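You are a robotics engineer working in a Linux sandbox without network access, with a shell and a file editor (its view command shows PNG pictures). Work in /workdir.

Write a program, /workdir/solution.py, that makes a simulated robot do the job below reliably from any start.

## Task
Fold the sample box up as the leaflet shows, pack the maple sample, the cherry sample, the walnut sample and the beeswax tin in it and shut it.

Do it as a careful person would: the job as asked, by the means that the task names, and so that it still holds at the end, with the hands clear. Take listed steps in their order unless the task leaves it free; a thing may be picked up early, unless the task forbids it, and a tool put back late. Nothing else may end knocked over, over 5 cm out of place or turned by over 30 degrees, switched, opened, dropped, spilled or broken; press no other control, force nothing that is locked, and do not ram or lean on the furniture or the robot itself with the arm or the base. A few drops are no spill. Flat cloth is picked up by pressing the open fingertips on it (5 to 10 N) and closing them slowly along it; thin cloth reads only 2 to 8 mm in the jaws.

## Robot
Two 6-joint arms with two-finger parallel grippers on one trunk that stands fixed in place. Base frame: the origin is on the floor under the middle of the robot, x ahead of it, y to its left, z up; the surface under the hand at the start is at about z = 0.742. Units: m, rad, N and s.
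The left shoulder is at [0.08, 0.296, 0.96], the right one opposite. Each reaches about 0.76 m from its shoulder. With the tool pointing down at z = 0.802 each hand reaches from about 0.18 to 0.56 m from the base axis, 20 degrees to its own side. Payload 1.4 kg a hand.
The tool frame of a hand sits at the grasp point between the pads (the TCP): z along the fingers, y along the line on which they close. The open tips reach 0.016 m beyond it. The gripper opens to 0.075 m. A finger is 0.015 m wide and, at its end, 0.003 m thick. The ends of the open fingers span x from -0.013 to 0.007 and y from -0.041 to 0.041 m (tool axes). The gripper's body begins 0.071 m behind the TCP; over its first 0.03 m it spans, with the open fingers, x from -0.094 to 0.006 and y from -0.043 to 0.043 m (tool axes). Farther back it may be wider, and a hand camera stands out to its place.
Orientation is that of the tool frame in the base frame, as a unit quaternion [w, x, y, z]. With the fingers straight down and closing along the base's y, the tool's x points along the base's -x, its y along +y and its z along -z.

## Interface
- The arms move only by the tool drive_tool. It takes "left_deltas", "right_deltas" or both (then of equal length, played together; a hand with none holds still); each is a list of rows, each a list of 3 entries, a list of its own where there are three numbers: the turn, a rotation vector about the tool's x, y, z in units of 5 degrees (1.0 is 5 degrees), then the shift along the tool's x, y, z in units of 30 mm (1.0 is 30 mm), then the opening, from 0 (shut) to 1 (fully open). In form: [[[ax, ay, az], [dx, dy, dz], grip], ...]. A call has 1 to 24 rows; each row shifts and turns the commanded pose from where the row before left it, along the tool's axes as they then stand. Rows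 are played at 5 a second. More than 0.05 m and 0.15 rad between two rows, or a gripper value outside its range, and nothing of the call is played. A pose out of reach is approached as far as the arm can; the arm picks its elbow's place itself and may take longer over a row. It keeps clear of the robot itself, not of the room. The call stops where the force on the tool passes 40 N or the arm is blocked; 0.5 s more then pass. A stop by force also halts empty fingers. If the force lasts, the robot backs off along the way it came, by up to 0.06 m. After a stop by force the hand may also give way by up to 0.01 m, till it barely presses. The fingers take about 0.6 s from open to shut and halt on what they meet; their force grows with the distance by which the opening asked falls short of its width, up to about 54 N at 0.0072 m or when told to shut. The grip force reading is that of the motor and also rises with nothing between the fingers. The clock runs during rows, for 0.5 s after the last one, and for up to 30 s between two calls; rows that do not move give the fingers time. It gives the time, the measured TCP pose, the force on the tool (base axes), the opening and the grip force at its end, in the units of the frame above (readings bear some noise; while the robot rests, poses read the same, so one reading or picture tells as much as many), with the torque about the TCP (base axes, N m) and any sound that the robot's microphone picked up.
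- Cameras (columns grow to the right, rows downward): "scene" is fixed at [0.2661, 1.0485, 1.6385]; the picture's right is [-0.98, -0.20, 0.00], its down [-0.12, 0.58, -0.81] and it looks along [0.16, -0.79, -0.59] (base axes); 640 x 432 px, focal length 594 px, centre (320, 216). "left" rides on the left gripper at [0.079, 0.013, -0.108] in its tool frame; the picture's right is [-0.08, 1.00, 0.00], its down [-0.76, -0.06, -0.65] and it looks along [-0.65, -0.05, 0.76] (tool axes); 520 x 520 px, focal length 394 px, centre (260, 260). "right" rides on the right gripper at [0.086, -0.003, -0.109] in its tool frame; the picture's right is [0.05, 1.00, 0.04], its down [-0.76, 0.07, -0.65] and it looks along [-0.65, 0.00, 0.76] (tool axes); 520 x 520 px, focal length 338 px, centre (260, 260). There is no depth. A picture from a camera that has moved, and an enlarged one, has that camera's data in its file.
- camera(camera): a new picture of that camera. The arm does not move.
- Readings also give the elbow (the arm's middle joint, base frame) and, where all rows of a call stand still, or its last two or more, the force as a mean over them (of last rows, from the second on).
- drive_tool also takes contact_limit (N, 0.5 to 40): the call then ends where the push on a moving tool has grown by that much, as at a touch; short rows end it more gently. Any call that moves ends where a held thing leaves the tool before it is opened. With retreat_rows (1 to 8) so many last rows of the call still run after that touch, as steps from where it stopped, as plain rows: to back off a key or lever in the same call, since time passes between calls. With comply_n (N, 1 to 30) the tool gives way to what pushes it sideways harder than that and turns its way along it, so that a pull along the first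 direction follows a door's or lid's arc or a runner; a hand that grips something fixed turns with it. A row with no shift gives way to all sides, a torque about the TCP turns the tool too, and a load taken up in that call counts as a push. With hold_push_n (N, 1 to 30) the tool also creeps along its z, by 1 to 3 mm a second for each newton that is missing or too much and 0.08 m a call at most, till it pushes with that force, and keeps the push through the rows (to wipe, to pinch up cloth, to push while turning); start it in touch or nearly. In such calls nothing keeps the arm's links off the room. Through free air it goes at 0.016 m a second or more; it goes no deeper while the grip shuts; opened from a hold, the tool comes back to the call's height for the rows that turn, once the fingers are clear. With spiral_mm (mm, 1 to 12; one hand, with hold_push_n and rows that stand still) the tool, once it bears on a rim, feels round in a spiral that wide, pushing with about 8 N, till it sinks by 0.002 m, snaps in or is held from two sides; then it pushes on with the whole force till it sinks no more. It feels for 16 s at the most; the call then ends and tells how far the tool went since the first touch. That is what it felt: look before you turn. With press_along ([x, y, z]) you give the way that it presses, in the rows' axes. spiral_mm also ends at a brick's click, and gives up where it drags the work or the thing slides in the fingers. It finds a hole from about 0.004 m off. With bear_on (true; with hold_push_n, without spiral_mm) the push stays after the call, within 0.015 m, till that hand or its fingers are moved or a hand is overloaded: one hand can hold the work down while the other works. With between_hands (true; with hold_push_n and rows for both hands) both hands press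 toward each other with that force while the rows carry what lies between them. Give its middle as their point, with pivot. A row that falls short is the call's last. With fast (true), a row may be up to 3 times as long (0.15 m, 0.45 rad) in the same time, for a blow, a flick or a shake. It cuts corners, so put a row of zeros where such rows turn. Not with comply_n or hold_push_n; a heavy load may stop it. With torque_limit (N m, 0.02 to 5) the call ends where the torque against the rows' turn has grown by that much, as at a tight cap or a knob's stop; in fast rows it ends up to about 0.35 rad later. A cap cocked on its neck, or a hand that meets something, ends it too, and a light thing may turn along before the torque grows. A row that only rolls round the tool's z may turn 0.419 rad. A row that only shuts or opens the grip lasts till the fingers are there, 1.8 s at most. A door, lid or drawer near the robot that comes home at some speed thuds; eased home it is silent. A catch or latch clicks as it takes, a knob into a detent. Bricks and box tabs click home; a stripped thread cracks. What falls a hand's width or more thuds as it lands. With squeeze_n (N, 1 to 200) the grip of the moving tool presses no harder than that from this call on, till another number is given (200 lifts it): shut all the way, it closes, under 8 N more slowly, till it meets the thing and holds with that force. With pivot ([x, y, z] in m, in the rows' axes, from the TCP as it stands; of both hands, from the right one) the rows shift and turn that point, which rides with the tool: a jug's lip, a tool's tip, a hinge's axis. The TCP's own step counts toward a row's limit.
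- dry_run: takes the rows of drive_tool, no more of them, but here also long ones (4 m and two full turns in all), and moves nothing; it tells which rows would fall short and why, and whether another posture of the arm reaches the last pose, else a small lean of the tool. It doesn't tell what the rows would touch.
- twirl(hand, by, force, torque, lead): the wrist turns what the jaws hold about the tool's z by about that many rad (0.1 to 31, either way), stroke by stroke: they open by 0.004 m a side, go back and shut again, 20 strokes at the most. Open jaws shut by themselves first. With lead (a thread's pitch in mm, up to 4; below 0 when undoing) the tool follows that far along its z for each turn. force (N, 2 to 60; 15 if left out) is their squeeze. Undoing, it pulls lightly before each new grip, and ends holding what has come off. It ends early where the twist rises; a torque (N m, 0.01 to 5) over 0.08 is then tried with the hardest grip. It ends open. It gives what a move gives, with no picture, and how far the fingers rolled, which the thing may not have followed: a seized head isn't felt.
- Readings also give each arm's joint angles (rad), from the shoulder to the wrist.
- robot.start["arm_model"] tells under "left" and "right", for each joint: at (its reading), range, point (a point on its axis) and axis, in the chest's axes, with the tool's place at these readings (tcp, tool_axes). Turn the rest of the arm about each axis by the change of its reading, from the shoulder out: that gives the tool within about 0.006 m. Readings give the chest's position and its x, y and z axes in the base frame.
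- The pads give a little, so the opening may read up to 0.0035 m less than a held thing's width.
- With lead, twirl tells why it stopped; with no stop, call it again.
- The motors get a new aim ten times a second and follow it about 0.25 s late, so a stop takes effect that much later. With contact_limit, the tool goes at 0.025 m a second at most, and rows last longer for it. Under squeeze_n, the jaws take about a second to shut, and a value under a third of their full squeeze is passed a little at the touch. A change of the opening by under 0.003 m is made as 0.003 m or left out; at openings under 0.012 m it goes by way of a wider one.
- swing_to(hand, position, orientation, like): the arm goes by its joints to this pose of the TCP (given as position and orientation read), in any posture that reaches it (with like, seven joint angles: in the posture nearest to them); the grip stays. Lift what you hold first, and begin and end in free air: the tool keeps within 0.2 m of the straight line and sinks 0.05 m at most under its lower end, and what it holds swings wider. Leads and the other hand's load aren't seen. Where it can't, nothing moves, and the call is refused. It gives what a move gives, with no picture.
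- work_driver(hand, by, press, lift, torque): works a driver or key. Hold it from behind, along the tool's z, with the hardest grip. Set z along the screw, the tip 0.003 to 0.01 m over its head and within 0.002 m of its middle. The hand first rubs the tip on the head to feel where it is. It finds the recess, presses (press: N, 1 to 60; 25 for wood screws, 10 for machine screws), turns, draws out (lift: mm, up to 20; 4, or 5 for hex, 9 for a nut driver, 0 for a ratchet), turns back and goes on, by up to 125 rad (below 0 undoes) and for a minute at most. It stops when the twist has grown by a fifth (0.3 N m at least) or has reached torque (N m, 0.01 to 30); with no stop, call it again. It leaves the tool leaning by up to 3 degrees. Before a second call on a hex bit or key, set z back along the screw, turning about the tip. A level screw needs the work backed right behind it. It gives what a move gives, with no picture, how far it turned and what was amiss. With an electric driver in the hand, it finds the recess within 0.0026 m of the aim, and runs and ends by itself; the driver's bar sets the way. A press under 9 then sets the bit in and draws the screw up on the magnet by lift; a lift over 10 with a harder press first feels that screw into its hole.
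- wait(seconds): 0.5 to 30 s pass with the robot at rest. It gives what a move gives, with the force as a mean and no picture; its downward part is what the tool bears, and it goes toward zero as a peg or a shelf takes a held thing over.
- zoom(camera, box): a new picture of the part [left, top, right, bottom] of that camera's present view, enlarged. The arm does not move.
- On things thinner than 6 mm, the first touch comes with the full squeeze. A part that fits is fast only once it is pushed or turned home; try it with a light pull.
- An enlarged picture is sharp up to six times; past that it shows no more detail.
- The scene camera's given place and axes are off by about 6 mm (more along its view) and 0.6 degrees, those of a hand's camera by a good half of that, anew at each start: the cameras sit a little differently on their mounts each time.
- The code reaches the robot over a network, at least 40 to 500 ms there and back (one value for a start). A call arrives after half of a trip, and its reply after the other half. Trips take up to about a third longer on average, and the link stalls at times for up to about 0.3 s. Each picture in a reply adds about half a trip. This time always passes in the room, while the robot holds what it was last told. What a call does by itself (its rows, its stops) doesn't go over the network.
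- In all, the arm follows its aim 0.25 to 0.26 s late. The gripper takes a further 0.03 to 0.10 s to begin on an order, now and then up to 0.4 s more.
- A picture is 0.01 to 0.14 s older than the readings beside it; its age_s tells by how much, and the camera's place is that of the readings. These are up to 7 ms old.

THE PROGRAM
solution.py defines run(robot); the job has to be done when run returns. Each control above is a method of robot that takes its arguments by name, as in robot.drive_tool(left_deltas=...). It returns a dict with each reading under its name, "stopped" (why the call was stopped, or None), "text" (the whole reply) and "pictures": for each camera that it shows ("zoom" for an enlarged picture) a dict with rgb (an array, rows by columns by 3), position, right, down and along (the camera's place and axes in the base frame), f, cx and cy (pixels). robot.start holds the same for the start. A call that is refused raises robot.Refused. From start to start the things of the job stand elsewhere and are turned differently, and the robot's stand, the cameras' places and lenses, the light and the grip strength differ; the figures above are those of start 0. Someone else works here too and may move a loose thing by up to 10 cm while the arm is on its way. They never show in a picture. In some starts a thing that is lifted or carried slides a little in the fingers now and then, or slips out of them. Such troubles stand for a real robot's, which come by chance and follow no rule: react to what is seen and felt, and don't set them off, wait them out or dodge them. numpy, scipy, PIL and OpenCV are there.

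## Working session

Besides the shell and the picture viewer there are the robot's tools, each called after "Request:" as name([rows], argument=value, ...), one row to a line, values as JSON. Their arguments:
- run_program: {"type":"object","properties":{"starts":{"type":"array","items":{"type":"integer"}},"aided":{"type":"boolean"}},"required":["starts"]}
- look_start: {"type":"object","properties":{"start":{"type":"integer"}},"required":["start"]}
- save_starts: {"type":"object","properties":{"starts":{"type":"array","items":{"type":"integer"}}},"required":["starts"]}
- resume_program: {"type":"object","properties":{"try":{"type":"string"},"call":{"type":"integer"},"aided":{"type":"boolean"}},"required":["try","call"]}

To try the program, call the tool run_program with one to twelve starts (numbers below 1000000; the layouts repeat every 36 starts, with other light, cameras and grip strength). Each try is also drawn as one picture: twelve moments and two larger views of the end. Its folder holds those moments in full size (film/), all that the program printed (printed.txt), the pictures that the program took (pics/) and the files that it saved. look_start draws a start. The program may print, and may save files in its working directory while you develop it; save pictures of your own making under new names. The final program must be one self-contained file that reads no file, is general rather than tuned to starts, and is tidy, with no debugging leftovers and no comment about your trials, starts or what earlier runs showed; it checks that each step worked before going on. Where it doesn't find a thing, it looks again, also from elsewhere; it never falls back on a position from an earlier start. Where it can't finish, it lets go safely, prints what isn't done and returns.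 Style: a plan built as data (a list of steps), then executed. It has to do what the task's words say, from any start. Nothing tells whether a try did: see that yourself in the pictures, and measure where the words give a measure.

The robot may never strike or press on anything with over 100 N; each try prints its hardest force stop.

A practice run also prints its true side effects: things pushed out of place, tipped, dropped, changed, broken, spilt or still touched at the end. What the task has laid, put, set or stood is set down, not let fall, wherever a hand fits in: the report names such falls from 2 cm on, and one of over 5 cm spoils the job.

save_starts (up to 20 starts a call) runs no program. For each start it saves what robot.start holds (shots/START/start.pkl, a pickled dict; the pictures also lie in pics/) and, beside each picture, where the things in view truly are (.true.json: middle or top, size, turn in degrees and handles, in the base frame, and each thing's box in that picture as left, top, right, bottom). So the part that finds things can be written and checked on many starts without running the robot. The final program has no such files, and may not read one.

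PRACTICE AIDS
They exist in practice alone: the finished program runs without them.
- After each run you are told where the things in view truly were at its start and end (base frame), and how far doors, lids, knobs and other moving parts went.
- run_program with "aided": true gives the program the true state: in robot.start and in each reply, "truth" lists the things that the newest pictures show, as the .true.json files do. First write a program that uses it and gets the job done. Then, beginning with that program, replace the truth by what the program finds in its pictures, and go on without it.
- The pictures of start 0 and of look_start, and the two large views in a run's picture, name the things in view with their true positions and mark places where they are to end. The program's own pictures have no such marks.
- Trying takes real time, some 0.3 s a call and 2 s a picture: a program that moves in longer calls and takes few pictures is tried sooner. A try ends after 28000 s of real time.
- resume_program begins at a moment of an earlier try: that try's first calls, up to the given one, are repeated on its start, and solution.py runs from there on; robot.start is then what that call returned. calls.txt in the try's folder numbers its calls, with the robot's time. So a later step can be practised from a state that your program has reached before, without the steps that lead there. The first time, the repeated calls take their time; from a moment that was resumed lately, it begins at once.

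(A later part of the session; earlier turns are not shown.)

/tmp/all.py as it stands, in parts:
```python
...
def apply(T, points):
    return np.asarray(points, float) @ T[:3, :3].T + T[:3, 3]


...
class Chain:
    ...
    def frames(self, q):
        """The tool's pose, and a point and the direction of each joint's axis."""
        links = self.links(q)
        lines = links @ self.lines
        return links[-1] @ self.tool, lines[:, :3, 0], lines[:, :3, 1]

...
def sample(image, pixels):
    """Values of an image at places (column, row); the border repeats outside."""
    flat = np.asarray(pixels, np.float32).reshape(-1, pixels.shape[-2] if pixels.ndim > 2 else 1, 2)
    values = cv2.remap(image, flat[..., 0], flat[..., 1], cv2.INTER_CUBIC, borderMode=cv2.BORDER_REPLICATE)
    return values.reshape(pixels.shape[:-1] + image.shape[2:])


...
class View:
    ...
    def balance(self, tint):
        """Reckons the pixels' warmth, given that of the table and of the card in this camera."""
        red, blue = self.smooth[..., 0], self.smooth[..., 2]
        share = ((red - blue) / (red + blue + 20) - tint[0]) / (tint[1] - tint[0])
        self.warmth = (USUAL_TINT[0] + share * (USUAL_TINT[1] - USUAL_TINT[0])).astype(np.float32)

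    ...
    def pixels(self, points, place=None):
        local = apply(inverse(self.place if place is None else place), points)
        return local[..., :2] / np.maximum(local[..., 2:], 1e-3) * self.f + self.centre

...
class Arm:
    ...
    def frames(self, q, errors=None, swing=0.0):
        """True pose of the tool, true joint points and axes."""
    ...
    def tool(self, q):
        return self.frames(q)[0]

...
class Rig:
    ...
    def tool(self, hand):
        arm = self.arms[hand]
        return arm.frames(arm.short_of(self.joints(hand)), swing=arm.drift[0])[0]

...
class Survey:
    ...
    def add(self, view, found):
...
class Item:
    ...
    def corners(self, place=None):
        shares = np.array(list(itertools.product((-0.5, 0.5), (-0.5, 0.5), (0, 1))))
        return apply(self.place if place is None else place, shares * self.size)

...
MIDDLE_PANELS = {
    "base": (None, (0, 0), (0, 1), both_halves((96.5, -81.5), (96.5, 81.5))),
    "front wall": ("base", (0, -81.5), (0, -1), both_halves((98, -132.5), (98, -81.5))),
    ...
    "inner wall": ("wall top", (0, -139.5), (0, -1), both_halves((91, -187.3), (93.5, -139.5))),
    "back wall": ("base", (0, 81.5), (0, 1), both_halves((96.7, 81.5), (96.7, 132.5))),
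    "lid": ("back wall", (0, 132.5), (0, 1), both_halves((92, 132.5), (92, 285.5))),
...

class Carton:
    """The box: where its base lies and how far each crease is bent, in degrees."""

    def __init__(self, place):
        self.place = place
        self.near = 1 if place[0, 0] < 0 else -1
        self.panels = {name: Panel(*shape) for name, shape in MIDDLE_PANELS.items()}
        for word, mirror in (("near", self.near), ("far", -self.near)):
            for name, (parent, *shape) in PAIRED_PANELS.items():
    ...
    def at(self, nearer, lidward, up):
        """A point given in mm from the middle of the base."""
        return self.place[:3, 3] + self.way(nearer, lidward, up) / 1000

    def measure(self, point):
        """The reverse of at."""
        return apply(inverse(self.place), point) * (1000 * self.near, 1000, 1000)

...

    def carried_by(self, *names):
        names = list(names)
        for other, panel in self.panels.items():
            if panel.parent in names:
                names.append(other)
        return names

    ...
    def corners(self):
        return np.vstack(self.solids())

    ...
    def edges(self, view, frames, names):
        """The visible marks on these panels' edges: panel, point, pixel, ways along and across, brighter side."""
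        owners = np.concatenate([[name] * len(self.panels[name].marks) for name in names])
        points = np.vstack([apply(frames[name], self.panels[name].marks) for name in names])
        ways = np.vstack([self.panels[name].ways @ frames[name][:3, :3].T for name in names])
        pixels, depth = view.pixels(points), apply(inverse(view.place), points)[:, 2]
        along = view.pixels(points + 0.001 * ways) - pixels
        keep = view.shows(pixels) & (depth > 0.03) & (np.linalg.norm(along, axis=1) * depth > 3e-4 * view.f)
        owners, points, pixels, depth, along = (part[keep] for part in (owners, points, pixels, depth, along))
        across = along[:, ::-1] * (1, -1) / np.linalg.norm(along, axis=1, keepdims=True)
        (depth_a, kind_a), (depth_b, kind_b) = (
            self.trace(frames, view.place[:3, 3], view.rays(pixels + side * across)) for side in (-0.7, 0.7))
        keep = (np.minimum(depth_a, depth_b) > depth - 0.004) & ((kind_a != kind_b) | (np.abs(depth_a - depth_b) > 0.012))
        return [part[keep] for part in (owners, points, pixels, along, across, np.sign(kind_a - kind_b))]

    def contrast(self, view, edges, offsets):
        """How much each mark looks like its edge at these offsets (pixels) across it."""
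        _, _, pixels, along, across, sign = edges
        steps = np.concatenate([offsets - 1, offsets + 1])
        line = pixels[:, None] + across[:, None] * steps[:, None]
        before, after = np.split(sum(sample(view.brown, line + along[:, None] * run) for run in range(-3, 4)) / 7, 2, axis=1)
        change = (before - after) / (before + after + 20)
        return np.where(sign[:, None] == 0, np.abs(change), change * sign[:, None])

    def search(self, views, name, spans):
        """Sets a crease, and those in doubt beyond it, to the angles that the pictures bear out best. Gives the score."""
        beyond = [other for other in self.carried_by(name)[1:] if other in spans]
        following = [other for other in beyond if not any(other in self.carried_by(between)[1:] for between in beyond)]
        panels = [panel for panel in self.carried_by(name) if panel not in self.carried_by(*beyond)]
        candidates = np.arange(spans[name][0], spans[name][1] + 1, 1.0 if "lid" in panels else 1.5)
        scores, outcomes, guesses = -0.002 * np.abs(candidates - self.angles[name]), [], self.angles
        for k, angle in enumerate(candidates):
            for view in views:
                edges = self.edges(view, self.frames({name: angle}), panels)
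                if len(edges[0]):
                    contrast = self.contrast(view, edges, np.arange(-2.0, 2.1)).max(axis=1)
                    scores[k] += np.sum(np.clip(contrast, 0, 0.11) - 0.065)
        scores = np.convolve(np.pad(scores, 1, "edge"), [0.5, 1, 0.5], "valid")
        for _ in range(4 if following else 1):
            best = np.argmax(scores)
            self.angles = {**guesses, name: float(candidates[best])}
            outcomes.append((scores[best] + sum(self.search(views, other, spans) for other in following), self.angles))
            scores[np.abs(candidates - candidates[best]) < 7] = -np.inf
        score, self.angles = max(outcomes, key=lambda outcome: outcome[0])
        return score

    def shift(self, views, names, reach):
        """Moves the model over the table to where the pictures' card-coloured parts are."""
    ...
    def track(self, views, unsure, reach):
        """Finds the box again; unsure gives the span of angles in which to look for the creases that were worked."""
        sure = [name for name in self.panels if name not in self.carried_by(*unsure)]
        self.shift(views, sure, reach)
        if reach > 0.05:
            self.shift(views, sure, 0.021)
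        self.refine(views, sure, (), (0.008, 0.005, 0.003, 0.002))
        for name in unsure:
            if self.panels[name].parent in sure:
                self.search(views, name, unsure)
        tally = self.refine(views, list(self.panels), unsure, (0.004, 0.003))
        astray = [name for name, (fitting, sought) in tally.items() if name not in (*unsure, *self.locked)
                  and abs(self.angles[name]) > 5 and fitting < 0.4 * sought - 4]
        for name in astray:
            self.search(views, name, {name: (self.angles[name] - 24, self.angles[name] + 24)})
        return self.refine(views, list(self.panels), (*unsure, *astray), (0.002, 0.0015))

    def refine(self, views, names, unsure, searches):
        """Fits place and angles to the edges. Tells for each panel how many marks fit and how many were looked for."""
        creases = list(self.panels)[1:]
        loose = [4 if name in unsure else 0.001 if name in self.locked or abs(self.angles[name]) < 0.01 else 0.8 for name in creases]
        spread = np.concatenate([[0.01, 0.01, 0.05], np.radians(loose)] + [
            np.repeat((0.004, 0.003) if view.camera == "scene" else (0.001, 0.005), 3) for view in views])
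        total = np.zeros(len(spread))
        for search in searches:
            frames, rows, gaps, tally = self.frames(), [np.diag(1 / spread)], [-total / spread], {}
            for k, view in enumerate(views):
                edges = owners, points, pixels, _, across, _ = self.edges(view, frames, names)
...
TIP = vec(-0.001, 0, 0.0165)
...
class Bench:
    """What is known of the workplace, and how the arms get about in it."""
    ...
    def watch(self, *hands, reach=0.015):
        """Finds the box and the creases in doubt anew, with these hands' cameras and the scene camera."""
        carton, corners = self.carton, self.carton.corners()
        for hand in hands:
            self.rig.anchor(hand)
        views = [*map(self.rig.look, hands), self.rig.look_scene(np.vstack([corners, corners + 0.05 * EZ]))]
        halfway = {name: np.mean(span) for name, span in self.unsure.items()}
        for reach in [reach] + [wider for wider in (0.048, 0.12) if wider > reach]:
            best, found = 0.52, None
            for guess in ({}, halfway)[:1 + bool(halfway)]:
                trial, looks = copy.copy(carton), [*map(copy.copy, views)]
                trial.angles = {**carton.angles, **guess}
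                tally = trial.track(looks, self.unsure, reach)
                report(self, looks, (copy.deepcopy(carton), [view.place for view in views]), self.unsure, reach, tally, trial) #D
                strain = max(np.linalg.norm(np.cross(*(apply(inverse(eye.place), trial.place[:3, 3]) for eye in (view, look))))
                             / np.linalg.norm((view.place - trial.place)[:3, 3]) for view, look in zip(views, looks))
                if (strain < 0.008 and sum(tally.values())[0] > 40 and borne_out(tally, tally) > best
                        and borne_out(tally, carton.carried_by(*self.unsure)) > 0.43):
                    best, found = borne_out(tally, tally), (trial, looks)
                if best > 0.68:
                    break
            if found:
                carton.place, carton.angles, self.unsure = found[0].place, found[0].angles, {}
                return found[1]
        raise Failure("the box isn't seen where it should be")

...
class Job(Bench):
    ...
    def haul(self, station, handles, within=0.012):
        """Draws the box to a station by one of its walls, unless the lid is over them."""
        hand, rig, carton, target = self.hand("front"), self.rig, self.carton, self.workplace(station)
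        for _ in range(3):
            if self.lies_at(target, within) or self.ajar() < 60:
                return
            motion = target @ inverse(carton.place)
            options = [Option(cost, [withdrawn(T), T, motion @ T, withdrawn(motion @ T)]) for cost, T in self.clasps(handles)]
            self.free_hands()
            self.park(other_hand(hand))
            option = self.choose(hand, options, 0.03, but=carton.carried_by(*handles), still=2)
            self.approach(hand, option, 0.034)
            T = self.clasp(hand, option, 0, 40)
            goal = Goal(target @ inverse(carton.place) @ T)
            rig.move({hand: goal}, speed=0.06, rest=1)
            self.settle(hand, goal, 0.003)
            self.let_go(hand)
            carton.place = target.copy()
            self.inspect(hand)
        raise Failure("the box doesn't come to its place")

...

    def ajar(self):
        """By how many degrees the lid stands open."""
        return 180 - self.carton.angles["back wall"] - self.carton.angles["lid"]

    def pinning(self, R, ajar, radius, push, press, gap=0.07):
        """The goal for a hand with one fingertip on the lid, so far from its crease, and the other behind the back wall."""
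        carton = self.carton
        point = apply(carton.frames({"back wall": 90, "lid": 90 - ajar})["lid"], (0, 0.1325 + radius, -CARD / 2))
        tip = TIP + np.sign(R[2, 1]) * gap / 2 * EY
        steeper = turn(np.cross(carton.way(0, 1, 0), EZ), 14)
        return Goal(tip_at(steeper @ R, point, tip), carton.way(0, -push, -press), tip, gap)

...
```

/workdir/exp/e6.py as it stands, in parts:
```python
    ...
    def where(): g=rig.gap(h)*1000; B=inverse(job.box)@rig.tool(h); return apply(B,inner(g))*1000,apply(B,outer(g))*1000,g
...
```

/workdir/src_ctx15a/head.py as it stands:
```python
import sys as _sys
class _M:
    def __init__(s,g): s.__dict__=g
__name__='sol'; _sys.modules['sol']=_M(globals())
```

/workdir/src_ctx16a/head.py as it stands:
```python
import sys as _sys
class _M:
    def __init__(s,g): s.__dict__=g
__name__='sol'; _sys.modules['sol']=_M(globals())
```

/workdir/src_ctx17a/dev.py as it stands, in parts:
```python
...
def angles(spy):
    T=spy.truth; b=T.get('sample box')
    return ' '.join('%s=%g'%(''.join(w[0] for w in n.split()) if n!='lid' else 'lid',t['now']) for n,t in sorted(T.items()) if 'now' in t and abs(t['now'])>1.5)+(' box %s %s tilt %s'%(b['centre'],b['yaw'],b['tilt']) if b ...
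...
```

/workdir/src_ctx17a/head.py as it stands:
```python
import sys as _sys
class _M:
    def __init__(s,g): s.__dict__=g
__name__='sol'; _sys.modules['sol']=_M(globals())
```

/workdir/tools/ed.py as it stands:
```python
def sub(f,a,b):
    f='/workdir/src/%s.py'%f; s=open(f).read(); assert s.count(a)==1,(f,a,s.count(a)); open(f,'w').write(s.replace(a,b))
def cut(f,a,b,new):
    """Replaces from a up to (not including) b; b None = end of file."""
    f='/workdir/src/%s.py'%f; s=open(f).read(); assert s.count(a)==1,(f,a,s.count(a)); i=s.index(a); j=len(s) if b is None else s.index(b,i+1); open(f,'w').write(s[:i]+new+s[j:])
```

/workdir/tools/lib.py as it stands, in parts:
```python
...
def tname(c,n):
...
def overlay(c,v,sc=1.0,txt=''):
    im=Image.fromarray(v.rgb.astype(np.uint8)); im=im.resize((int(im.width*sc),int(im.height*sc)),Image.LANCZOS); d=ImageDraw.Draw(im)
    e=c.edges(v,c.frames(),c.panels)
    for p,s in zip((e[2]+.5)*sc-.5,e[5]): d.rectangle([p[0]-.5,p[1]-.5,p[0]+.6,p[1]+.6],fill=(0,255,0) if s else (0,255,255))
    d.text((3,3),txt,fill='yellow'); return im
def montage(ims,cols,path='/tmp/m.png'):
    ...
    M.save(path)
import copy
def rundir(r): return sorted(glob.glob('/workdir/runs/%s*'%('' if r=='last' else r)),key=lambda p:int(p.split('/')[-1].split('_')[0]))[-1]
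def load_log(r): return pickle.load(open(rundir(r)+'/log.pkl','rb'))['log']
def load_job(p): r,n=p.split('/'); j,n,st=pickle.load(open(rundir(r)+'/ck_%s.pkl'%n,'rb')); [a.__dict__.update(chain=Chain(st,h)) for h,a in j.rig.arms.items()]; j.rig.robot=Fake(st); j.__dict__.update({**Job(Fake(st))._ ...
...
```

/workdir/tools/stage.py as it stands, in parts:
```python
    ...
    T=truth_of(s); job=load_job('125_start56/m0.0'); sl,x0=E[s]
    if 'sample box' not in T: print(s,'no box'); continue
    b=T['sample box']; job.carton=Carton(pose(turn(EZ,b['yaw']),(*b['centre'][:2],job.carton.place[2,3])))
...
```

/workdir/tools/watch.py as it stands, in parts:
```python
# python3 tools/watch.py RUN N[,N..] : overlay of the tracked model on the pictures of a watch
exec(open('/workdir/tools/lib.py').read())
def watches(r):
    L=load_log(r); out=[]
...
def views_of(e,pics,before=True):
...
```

View /tmp/m.png

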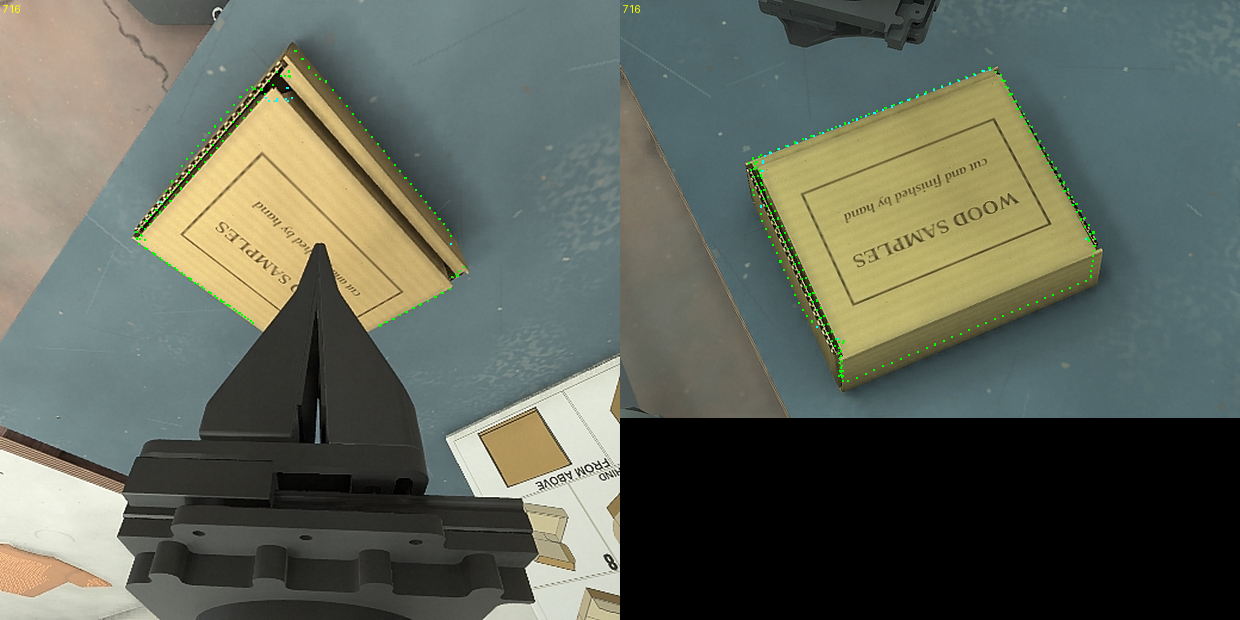

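```bash
cd /workdir && ./seg 126_58 8.1 9.0 170 | grep -E "watch|Trouble|MOVE|nip:| aim" | head -36; ./seg 126_57 14.1 14.3 200 | head -20
```

```text
MOVE 8.1 nip front far front ear call 313
 [317] watch wt=20(16.2)[0/0] fit 233/285 moved [-2. 0.] -0.1 err [ 4. -3. 2.] tilt 0
 [322] watch wt=21(16.2)[2/2] fit 240/286 moved [ 1. -1.] -0.1 err [ 5. -4. 2.] tilt 0
 l aim [-89.2 -36.3 32. ] is [-90.4 -44.6 31.7] F [ 2.5 -1.8 0.6] push [ 0.2 1.5 -0.3] g12.5
 [325] nip: lbe=-40.9 lfe=166.7 ls=90.6 wt=16.1 tilt 1
 [328] watch wt=19(16.1)[2/2] ffe=91(90.8)[26/39] fit 277/332 moved [1. 1.] 0.2 err [ 6. -2. 2.] tilt 0
MOVE 8.2 nip front near front ear call 328
 [333] watch fit 291/339 moved [-1. 0.] -0.0 err [ 4. -2. 2.] tilt 0
 [338] watch fit 299/360 moved [ 0. -2.] 0.2 err [ 5. -4. 2.] tilt 0
 l aim [ 89.2 -33.8 33.1] is [ 92.6 -38. 30.3] F [-0.3 -1.1 -0.9] push [-0.2 0.5 0.8] g10.6
 [341] nip: lbe=-40.9 ls=88.8 rbe=-14.4 rfe=168.1 rs=88.2 wt=16.1 tilt 0
 [344] watch nfe=8(95.4)[9/22] fit 311/388 moved [1. 0.] -0.0 err [ 6. -4. 2.] tilt 0
 l aim [ 91. -33.8 33.1] is [ 93.9 -37.2 31.7] F [ 0.6 -0.6 0.2] push [-0.3 1. 0. ] g9.1
 [347] nip: lbe=-40.9 ls=88.8 rbe=-14.4 rfe=172 rs=90.3 wt=16.1 tilt 0
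 [350] watch nfe=99(99.4)[11/32] fit 328/416 moved [0. 0.] -0.0 err [ 6. -4. 2.] tilt 0
 [350] watch nfe=8(99.4)[8/22] fit 308/388 moved [ 0. -0.] 0.0 err [ 6. -4. 2.] tilt 0
 l aim [ 91. -33.8 33.1] is [ 93.6 -43.8 30.6] F [-0.9 -2.2 1. ] push [-0.3 2.9 -2.8] g8.4
 [353] nip: lbe=-40.9 ls=88.8 rbe=-14.4 rfe=172 rs=91.5 wt=16.1 tilt 0
 [356] watch nfe=100(101.1)[10/32] fit 327/416 moved [-0. 1.] -0.0 err [ 6. -3. 2.] tilt 0
 [356] watch nfe=8(101.1)[9/22] fit 307/386 moved [ 0. -0.] 0.0 err [ 6. -4. 2.] tilt 0
Trouble at the step 'turn in the front ears': the near front ear doesn't stay in.
 [368] watch nfe=8(101.1)[0/0] fit 507/590 moved [0. 4.] -0.2 err [ 6. -0. 2.] tilt 0
MOVE 8.3 haul front call 368
MOVE 8.4 nip front far front ear call 368
MOVE 8.5 nip front near front ear call 368
 [372] watch nfe=8(101.1)[0/0] fit 285/337 moved [-2. -2.] 0.1 err [ 5. -2. 2.] tilt 0
 [377] watch nfe=-7(101.1)[2/13] fit 267/348 moved [-0. -2.] 0.1 err [ 4. -4. 2.] tilt 0
 l aim [ 89.2 -33.8 33.1] is [ 92. -36.5 30.5] F [-0.9 0.1 -1.3] push [-0.1 -0.1 1.5] g12.2
 [380] nip: lbe=-40.9 ls=88.8 rbe=-14.4 rfe=169.6 rs=89.6 wt=16.1 tilt 0
 [383] watch nfe=8(101.1)[9/22] fit 313/387 moved [1. 0.] -0.0 err [ 6. -4. 2.] tilt 0
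 l aim [ 91. -33.8 33.1] is [ 93.9 -40.7 32.1] F [-0.8 -2.7 -0.8] push [-0.4 2.4 -2.3] g8.7
 [386] nip: lbe=-40.9 ls=88.8 rbe=-14.4 rfe=172 rs=90.9 wt=16.1 tilt 0
 [389] watch nfe=8(102.2)[8/22] fit 308/388 moved [-0. -1.] 0.0 err [ 6. -5. 2.] tilt 0
 l aim [ 91. -33.8 33.1] is [ 94. -43.2 31.5] F [-1.4 -3.4 1.2] push [-0.3 2.9 -3.1] g8.4
 [392] nip: lbe=-40.9 ls=88.8 rbe=-14.4 rfe=172 rs=91.4 wt=16.1 tilt 0
 [395] watch nfe=8(102.8)[7/22] fit 310/387 moved [-0. 1.] -0.0 err [ 6. -4. 2.] tilt 0
MOVE 14.1 raise_back call 456
 work cost 15 room 0.63 at (-0 337 1) lean 50 z (0 -77) q (-30 62 67 86 47 -46) q3>67 
 hold cost 0 room 1.00 at (-0 -78 28) lean 1 z (-0 1) q (31 43 77 60 88 32) q3>77 apart 58 total 15 
 [459] watch fs=88(91.4)[55/68] fwing=12(17.0)[20/21] fit 290/344 moved [-1. 1.] 0.2 err [2. 3. 2.] tilt 0
 [463] watch fs=88(91.4)[57/79] fit 373/466 moved [2. 0.] -0.2 err [4. 3. 2.] tilt 0
 r aim [ -0. 32.9 203.9] is [ 1. 32.6 206.1] F [1.3 2. 0.7] push [-0.4 -1.3 -0.9] g0.0
 [467] lid: fw=90.1 iw=96.5 lfe=89.7 llw=17 ls=91.3 lid=15.7 lf=21.3 rlw=18.9 rs=89 wt=84 tilt 1
 [468] lid: fw=90.1 iw=96.5 lfe=89.7 llw=17 ls=91.3 lid=15.7 lf=21.3 rlw=18.9 rs=89 wt=84 tilt 1
Trouble at the step 'fold up the back wall': the right hand can't reach its way.
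 TROUBLE at call 468 raise_back>move fw=90.1 iw=96.5 lfe=89.7 llw=17 ls=91.3 lid=15.7 lf=21.3 rlw=18.9 rs=89 wt=84 tilt 1
 left cost 22 room 1.00 at (42 -77 120) lean 28 z (3 47) q (27 22 102 43 62 -19) q3>102 
 [480] watch bw=60(40.7)[0/7] lid=-4(3.2)[2/8] nbe=68(91.5)[2/37] fs=88(91.3)[54/92] fbe=62(89.1)[1/27] fit 214/499 moved [-2. 52.] -2.4 err [ 0. -37. 2.] tilt 0
 [480] watch bw=40(40.7)[0/17] lid=21(3.2)[3/7] nbe=112(91.5)[6/49] fs=88(91.3)[55/99] fbe=105(89.1)[4/30] fit 211/523 moved [-1. 45.] -2.4 err [ 0. -44. 2.] tilt 0
 [480] watch bw=42(40.7)[21/22] lid=2(3.2)[7/11] fs=88(91.3)[66/78] fit 370/511 moved [ 2. 90.] -2.0 err [4. 1. 2.] tilt 0
MOVE 14.2 haul back call 480
 station miss [ -4.6 -92.2] [2.8]
 left cost 8 room 1.00 at (30 -78 28) lean 1 z (-0 1) q (21 30 98 51 88 20) q3>88 
 [484] watch fs=88(91.3)[66/74] fit 454/530 moved [0. 2.] 0.1 err [4. 3. 2.] tilt 0
 left cost 22 room 1.00 at (81 -58 162) lean 20 z (-23 25) q (44 8 108 43 87 -0) q3>108 
 [490] watch fs=88(91.3)[76/83] fit 553/668 moved [2. 2.] 0.1 err [7. 3. 2.] tilt 0
```

```bash
cd /workdir && cat > /tmp/t.py <<'E'
exec(open('/workdir/tools/watch.py').read())
ims=[]
for e,pics in watches('126_start58'):
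    if e['n']==350 and not ims:
        c=e['after']
        for v in views_of(e,pics,False):
            p=v.pixels(c.at(75,-85,25)[None])[0]; sc=4 if v.camera!='scene' else 3.5
            im=overlay(c,v,sc); raw=Image.fromarray(v.rgb.astype(np.uint8)).resize(im.size,Image.LANCZOS)
            b=(int(p[0]*sc-250),int(p[1]*sc-220),int(p[0]*sc+250),int(p[1]*sc+220)); ims+=[im.crop(b)]
montage(ims,2)
E
timeout 100 python3 /tmp/t.py
```

```text
(no output)
```

View /tmp/m.png

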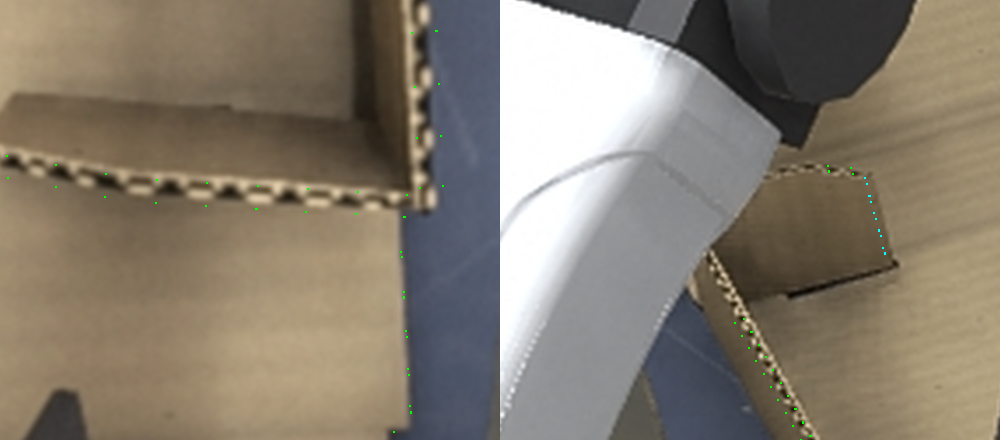

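```bash
cd /workdir && grep -n "brown" src/*.py | cut -c1-200; du -sh runs; df -h . | tail -1; ls -la runs/126_start58/log.pkl; cat > tools/rewatch.py <<'E'
# rewatch.py OUT EVERY RUN.. : replays Bench.watch on logged pictures (all with doubts, and every n-th other one)
exec(open('/workdir/tools/watch.py').read())
res=[]
def report(job,looks,before,unsure,reach,tally,c): last.append((tally,c))
for r in sys.argv[3:]:
    r,_,span=r.partition(':'); lo,hi=map(int,span.split('-')) if span else (0,9999)
    job=load_job(r+'/m3.0'); job.rig.anchor=lambda h:None; seen=set(); L=load_log(r); load_log=(lambda f,L,r0:lambda r:L if r==r0 else f(r))(load_log,L,r)
    for k,(e,pics) in enumerate(watches(r)):
        if e['n'] in seen or not lo<=e['n']<=hi: continue
        seen.add(e['n'])
        if not e['unsure'] and len(seen)%int(sys.argv[2]): continue
        old=e['before'][0]; c=job.carton=Carton(old.place); c.angles=dict(old.angles); c.locked=old.locked; job.unsure=e['unsure']
        m=[m for m in L if m['kind']=='move' and m['n']<=e['n']][-1]; job.rig.reply=m['r']
        for h,a in job.rig.arms.items(): a.load=m['load'][h]; a.aim=m['aim'][h]
        vs={v.camera:v for v in views_of(e,pics)}; job.rig.look=lambda h:vs[h]; job.rig.look_scene=lambda p:vs['scene']
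        for v in vs.values(): v.balance(job.rig.tints[v.camera])
        last=[]; t0=time.time(); T=e['truth']; b=T.get('sample box')
        try: job.watch(*[h for h in vs if h!='scene'],reach=e['reach']); ok=True
        except Failure: ok=False
        tally=next((t for t,tr in last if tr.angles is c.angles),last[0][0])
        errs={n:(a,T[tname(c,n)]['now'],*tally[n]) for n,a in c.angles.items() if 'now' in T.get(tname(c,n),{})}
        res.append(dict(run=r,n=e['n'],ok=ok,tries=len(last),fit=np.divide(*sum(tally.values())),unsure=list(e['unsure']),errs=errs,err=(c.place[:2,3]-b['centre'][:2])*1000 if b else None,tilt=(c.angles['base'],b and b['tilt']),t=time.time()-t0))
    del L; exec(open('/workdir/tools/lib.py').read().split('def rundir')[1].split('\n')[1])
pickle.dump(res,open('/tmp/%s.pkl'%sys.argv[1],'wb'))
print('n',len(res),'failed',[(x['run'][-2:],x['n']) for x in res if not x['ok']],'fit',np.percentile([x['fit'] for x in res],(0,5,25,50)),'t %.1f'%np.mean([x['t'] for x in res]))
U=[(x['run'][-2:],x['n'],n,*x['errs'][n]) for x in res if x['ok'] for n in x['unsure'] if n in x['errs']]
print('unsure err',np.percentile([abs(u[3]-u[4]) for u in U],(50,75,90)),'own fit',np.percentile([(u[5]+3)/(u[6]+3) for u in U],(0,5,25,50)))
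print('bad',['%s:%d %s %.0f(%.0f)[%d/%d]'%u for u in U if abs(u[3]-u[4])>5])
E
(timeout 560 python3 tools/rewatch.py a 99 126_start58 126_start36 > /tmp/a.txt 2>&1 & timeout 560 python3 tools/rewatch.py b 99 126_start57 126_start65 > /tmp/b.txt 2>&1; wait); cat /tmp/a.txt /tmp/b.txt
```

```text
src/carton.py:132:        before, after = np.split(sum(sample(view.brown, line + along[:, None] * run) for run in range(-3, 4)) / 7, 2, axis=1)
src/see.py:39:        self.brown = np.maximum(red - 0.5 * blue, 0)
src/see.py:51:        bare.rgb = bare.smooth = bare.red = bare.brown = bare.warmth = bare.hidden = None
21G	runs
/dev/vda        252G   22G   60G  27% /
-rw-r--r-- 1 agent agent 251905182 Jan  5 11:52 runs/126_start58/log.pkl
Traceback (most recent call last):
  File "/workdir/tools/rewatch.py", line 2, in <module>
    exec(open('/workdir/tools/watch.py').read())
    ~~~~^^^^^^^^^^^^^^^^^^^^^^^^^^^^^^^^^^^^^^^^
  File "<string>", line 17, in <module>
  File "<string>", line 4, in watches
  File "<string>", line 43, in load_log
  File "<string>", line 42, in rundir
IndexError: list index out of range
Traceback (most recent call last):
  File "/workdir/tools/rewatch.py", line 2, in <module>
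    exec(open('/workdir/tools/watch.py').read())
    ~~~~^^^^^^^^^^^^^^^^^^^^^^^^^^^^^^^^^^^^^^^^
  File "<string>", line 17, in <module>
  File "<string>", line 4, in watches
  File "<string>", line 43, in load_log
  File "<string>", line 42, in rundir
IndexError: list index out of range
```

```bash
cd /workdir && mv tools/rewatch.py tools/relook.py && python3 - <<'E'
s=open('/workdir/tools/relook.py').read()
s=s.replace("L=load_log(r); load_log=(lambda f,L,r0:lambda r:L if r==r0 else f(r))(load_log,L,r)","L=None; L=real_load(r)").replace("res=[]\n","res=[]; real_load=load_log; load_log=lambda r:L\n")
s='\n'.join(l for l in s.split('\n') if not l.startswith('    del L'))
open('/workdir/tools/relook.py','w').write(s)
E
sed -n 1,75p src/see.py; (timeout 500 python3 tools/relook.py a 99 126_start58 126_start36 > /tmp/a.txt 2>&1 & timeout 500 python3 tools/relook.py b 99 126_start57 126_start65 > /tmp/b.txt 2>&1; wait); cat /tmp/a.txt /tmp/b.txt
```

```text
# ---------------------------------------------------------------- pictures

def camera_pose(picture):
    axes = np.array([picture["right"], picture["down"], picture["along"]], float).T
    return pose(Rotation.from_matrix(axes).as_matrix(), picture["position"])


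def nudged(T, step):
    """The pose shifted and turned in its own axes."""
    return T @ pose(rot(step[3:6]), step[:3])


def sample(image, pixels):
    """Values of an image at places (column, row); the border repeats outside."""
    flat = np.asarray(pixels, np.float32).reshape(-1, pixels.shape[-2] if pixels.ndim > 2 else 1, 2)
    values = cv2.remap(image, flat[..., 0], flat[..., 1], cv2.INTER_CUBIC, borderMode=cv2.BORDER_REPLICATE)
    return values.reshape(pixels.shape[:-1] + image.shape[2:])


USUAL_TINT = (-0.14, 0.24)


class View:
    """A picture with the place it was taken from."""

    def __init__(self, picture, camera, place=None, tint=USUAL_TINT):
        self.camera = camera
        self.rgb = np.asarray(picture["rgb"], np.float32)
        self.f = picture["f"]
        self.centre = vec(picture["cx"] - 0.5, picture["cy"] - 0.5)
        self.size = vec(*self.rgb.shape[1::-1])
        self.given = camera_pose(picture)
        self.place = self.given if place is None else place
        self.smooth = cv2.GaussianBlur(self.rgb, (0, 0), 0.7)
        red, blue = self.smooth[..., 0], self.smooth[..., 2]
        self.red = np.ascontiguousarray(red)
        self.brown = np.maximum(red - 0.5 * blue, 0)
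        self.hidden = np.zeros(red.shape, np.uint8)
        self.balance(tint)

    def balance(self, tint):
        """Reckons the pixels' warmth, given that of the table and of the card in this camera."""
        red, blue = self.smooth[..., 0], self.smooth[..., 2]
        share = ((red - blue) / (red + blue + 20) - tint[0]) / (tint[1] - tint[0])
        self.warmth = (USUAL_TINT[0] + share * (USUAL_TINT[1] - USUAL_TINT[0])).astype(np.float32)

    def without_picture(self):
        bare = copy.copy(self)
        bare.rgb = bare.smooth = bare.red = bare.brown = bare.warmth = bare.hidden = None
        return bare

    def pixels(self, points, place=None):
        local = apply(inverse(self.place if place is None else place), points)
        return local[..., :2] / np.maximum(local[..., 2:], 1e-3) * self.f + self.centre

    def shows(self, pixels):
        """Whether these places are in the picture and not behind the robot."""
        within = np.all((pixels > 2) & (pixels < self.size - 3), axis=-1)
        at = np.clip(np.round(pixels), 0, self.size - 1).astype(int)
        return within & (self.hidden[at[..., 1], at[..., 0]] == 0)

    def hide(self, balls):
        """Marks what these balls (x, y, z, radius) cover."""
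        depths = apply(inverse(self.place), balls[:, :3])[:, 2]
        for pixel, depth, radius in zip(self.pixels(balls[:, :3]), depths, balls[:, 3]):
            slant = np.linalg.norm(self.rays(pixel))
            if depth > radius and slant < 2:
                cv2.circle(self.hidden, np.round(pixel).astype(int), int(self.f * radius / depth * slant) + 3, 1, -1)

    def hide_solids(self, solids, margin, place=None):
        """Marks what these convex solids, given by their corners, cover, and so many pixels around."""
        for corners in solids:
            hull = np.clip(cv2.convexHull(self.pixels(corners, place).astype(np.float32)), -5000, 5000).astype(np.int32)
n 52 failed [('58', 395), ('36', 597)] fit [0.5  0.58 0.71 0.78] t 2.2
unsure err [ 1.31  2.27 12.27] own fit [0.44 0.48 0.63 0.8 ]
bad ['58:344 near front ear 8(95)[9/22]', '58:350 near front ear 8(99)[8/22]', '58:356 near front ear 8(101)[9/22]', '58:383 near front ear 8(101)[9/22]', '58:389 near front ear 8(102)[8/22]', '58:759 lid 88(95)[50/62]', '58:759 flap 68(85)[39/47]', '58:767 lid 87(95)[56/60]', '58:767 flap 71(85)[39/46]', '36:587 far wing 85(90)[41/74]']
n 58 failed [('57', 556), ('57', 716), ('57', 736), ('57', 748), ('57', 752)] fit [0.64 0.72 0.77 0.82] t 4.4
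unsure err [1.03 1.6  4.63] own fit [0.43 0.53 0.77 0.87]
bad ['57:598 flap 38(44)[62/82]', '57:728 flap 100(89)[26/35]', '65:430 near back ear 82(90)[16/38]', '65:435 near back ear 88(96)[18/35]', '65:596 far wing 89(94)[14/28]', '65:729 flap 67(85)[24/29]', '65:737 flap 69(85)[23/29]']
```

```bash
cd /workdir && cat > /tmp/e.py <<'E'
exec(open('/workdir/tools/ed.py').read())
sub('carton','''"base": (None, (0, 0), (0, 1), both''','''"base": (None, (0, 81.5), (0, -1), both''')
sub('carton','''"back wall": ("base", (0, 81.5)''','''"back wall": (None, (0, 81.5)''')
sub('carton','''    def carried_by(self, *names):''','''    def ajar(self):
        """By how many degrees the lid stands open."""
        return 180 - self.angles["back wall"] - self.angles["lid"]

    def rock(self, lid_pinned):
        """Once folded, the back wall's crease never lies quite flat: with the lid pinned to the table, the base tips up."""
        bend = self.angles["base"] + self.angles["back wall"]
        self.angles = {**self.angles, "base": bend * lid_pinned, "back wall": bend * (not lid_pinned)}

    def carried_by(self, *names):''')
sub('carton','''panel, point, pixel, ways along and across, brighter side."""''','''panel, point, pixel, ways along and across, what lies on either side."""''')
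sub('carton','''along, across, np.sign(kind_a - kind_b))]''','''along, across, np.column_stack([kind_a, kind_b]))]''')
cut('carton','''        """How much each mark looks like its edge''','''    def search(''','''        """How much each mark looks like its edge at these offsets (pixels) across it. Cut edges show their flutes."""
        _, _, pixels, along, across, kinds = edges
        sign, fluted = -np.sign(np.diff(kinds)), -np.diff(1 * (kinds == 1))
        line = pixels[:, None] + across[:, None] * np.concatenate([offsets - 1, offsets + 1])[:, None]
        values = np.array([sample(view.brown, line + along[:, None] * run) for run in range(-3, 4)])
        (before, after), roughness = np.split(values.mean(axis=0), 2, axis=1), np.split(values.std(axis=0), 2, axis=1)
        change = np.where(sign == 0, np.abs(before - after), sign * (before - after))
        return (change + ROUGH * fluted * np.subtract(*roughness)) / (before + after + 20)

''')
sub('carton','''class Carton:''','''ROUGH = 1.0


class Carton:''')
sub('carton','''        self.shift(views, sure, reach)
        if reach > 0.05:
            self.shift(views, sure, 0.021)
        self.refine(views, sure, (), (0.008, 0.005, 0.003, 0.002))
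        for name in unsure:
            if self.panels[name].parent in sure:''','''        placing = list(self.panels) if self.ajar() < 13 else sure
        self.shift(views, placing, reach)
        if reach > 0.05:
            self.shift(views, placing, 0.021)
        self.refine(views, placing, (), (0.008, 0.005, 0.003, 0.002))
        for name in unsure:
            if self.panels[name].parent in (None, *sure):''')
sub('carton','''creases = list(self.panels)[1:]''','''creases = list(self.panels)''')
sub('job','''        carton, corners = self.carton, self.carton.corners()
        for hand in hands:''','''        carton, corners = self.carton, self.carton.corners()
        carton.rock(any(arm.load[2] < -5 and carton.measure(apply(self.rig.tool(hand), TIP))[1] > 135 for hand, arm in self.rig.arms.items()))
        for hand in hands:''')
cut('shut','''    def ajar(self):''','''    def pinning(''','')
import re
for f in ('shut','fold'):
    s=open(f'/workdir/src/{f}.py').read(); open(f'/workdir/src/{f}.py','w').write(s.replace('self.ajar()','carton.ajar()'))
E
python3 /tmp/e.py; grep -n "ajar()" src/*.py | cut -c1-120; sed -i 's/if s else (0,255,255)/if s[0]!=s[1] else (0,255,255)/' tools/lib.py; cat > relook <<'E'
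#!/bin/bash
cd /workdir; (timeout 560 python3 tools/relook.py a $1 $2 > /tmp/a.txt 2>&1 & timeout 560 python3 tools/relook.py b $1 $3 > /tmp/b.txt 2>&1; wait); cat /tmp/a.txt /tmp/b.txt
E
chmod +x relook; ./relook 99 "126_start58 126_start36" "126_start57 126_start65"
```

```text
src/carton.py:195:        placing = list(self.panels) if self.ajar() < 13 else sure
src/fold.py:143:            if self.lies_at(target, within) or carton.ajar() < 60:
src/shut.py:7:        steep = 180 - carton.ajar() + carton.angles["flap"] > 46
src/shut.py:22:                + [self.lidding(R, *stage) for stage in stages[:-1] if sum(stage) > 178 - carton.ajar()] 
src/shut.py:63:        if 180 - carton.ajar() <= most:
src/shut.py:78:        if 180 - carton.ajar() > most:
src/shut.py:123:        if carton.ajar() < 13:
src/shut.py:141:        if carton.ajar() >= 13:
src/shut.py:159:        if height > 57 or carton.ajar() > 8:
n 52 failed [('36', 408)] fit [0.54 0.68 0.81 0.84] t 1.8
unsure err [0.89 1.61 2.84] own fit [0.48 0.59 0.81 0.89]
bad ['58:759 lid 89(95)[49/60]', '58:759 flap 66(85)[39/47]', '58:767 lid 89(95)[49/59]', '58:767 flap 66(85)[39/47]']
n 58 failed [('57', 752)] fit [0.78 0.79 0.85 0.89] t 2.6
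unsure err [0.93 1.92 5.02] own fit [0.47 0.59 0.82 0.91]
bad ['57:306 wall top 21(16)[2/2]', '57:716 flap 71(89)[24/54]', '57:736 lid 100(93)[19/20]', '57:736 flap 65(86)[23/23]', '57:748 flap 106(86)[26/46]', '65:430 near back ear 82(90)[18/38]', '65:435 near back ear 89(96)[19/34]', '65:729 flap 100(85)[0/1]', '65:737 flap 66(85)[24/30]']
```

```bash
cd /workdir && grep -E "^ *\[(404|408|412)\] (watch|nip)|\[405\]" runs/126_start36/printed.txt | cut -c1-220; grep -E "\[(42[0-9]|43[0-5])\] (watch|nip)" runs/126_start65/printed.txt | cut -c1-220; cat > /tmp/t.py <<'E'
exec(open('/workdir/tools/watch.py').read())
ims=[]
for r,n in (('126_start36',408),('126_start65',430)):
  for e,pics in watches(r):
    if e['n']==n:
        old=e['before'][0]; c=Carton(old.place); c.angles=dict(old.angles); c.locked=old.locked
        vs=views_of(e,pics); t=c.track(vs,e['unsure'],e['reach']); name=list(e['unsure'])[0]; print(name,c.angles[name],t[name],sum(t.values()))
        for v in vs:
            p=v.pixels(apply(c.frames()[name],c.panels[name].corners.mean(axis=0))[None])[0]; sc=3
            im=overlay(c,v,sc)
            b=(int(p[0]*sc-200),int(p[1]*sc-170),int(p[0]*sc+200),int(p[1]*sc+170)); ims+=[im.crop(b)]
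        break
montage(ims,2)
E
timeout 100 python3 /tmp/t.py
```

```text
  [405] nip: fw=89.5 iw=99.1 lbe=168.4 lfe=89.6 ls=91.5 rbe=-17.8 rs=91.2 wt=80 box [0.433, -0.01, 0.746] 180.0 tilt 1
  [408] watch wt=84(80.0)[13/29] iw=96(99.1)[12/28] fs=88(91.5)[38/76] fbe=93(91.5)[24/46] fit 250/362 moved [-6.  1.] 0.2 err [-5. -0. -3.] tilt 1
  [412] watch wt=84(80.0)[15/30] iw=96(99.1)[36/52] fs=88(91.5)[46/61] fit 306/418 moved [3. 2.] -0.6 err [-3.  2. -1.] tilt 0
  [424] watch fs=88(91.5)[31/55] fit 366/490 moved [ 2. -5.] -0.3 err [4. 5. 4.] tilt 0
  [427] nip: fw=89.6 iw=95 lbe=169 lfe=89.6 ls=91.4 rbe=91 rfe=89.6 rs=91.5 wt=85.5 box [0.432, -0.003, 0.736] -1.0 tilt 0
  [430] watch ns=88(91.4)[28/54] nbe=82(89.5)[16/38] fs=88(91.5)[32/58] fit 304/411 moved [ 1. -5.] -0.1 err [4. 2. 4.] tilt 0
  [432] nip: fw=89.6 iw=95 lbe=172 lfe=89.6 ls=91 rbe=91 rfe=89.6 rs=91.5 wt=85.5 box [0.433, -0.003, 0.736] -1.0 tilt 0
  [435] watch nbe=88(95.6)[18/35] fs=88(91.5)[34/58] fit 308/404 moved [ 0. -1.] -0.2 err [3. 1. 4.] tilt 0
far back ear 93.8114641213506 [31. 46.] [270. 352.]
near back ear 81.97529915788294 [18. 38.] [325. 410.]
```

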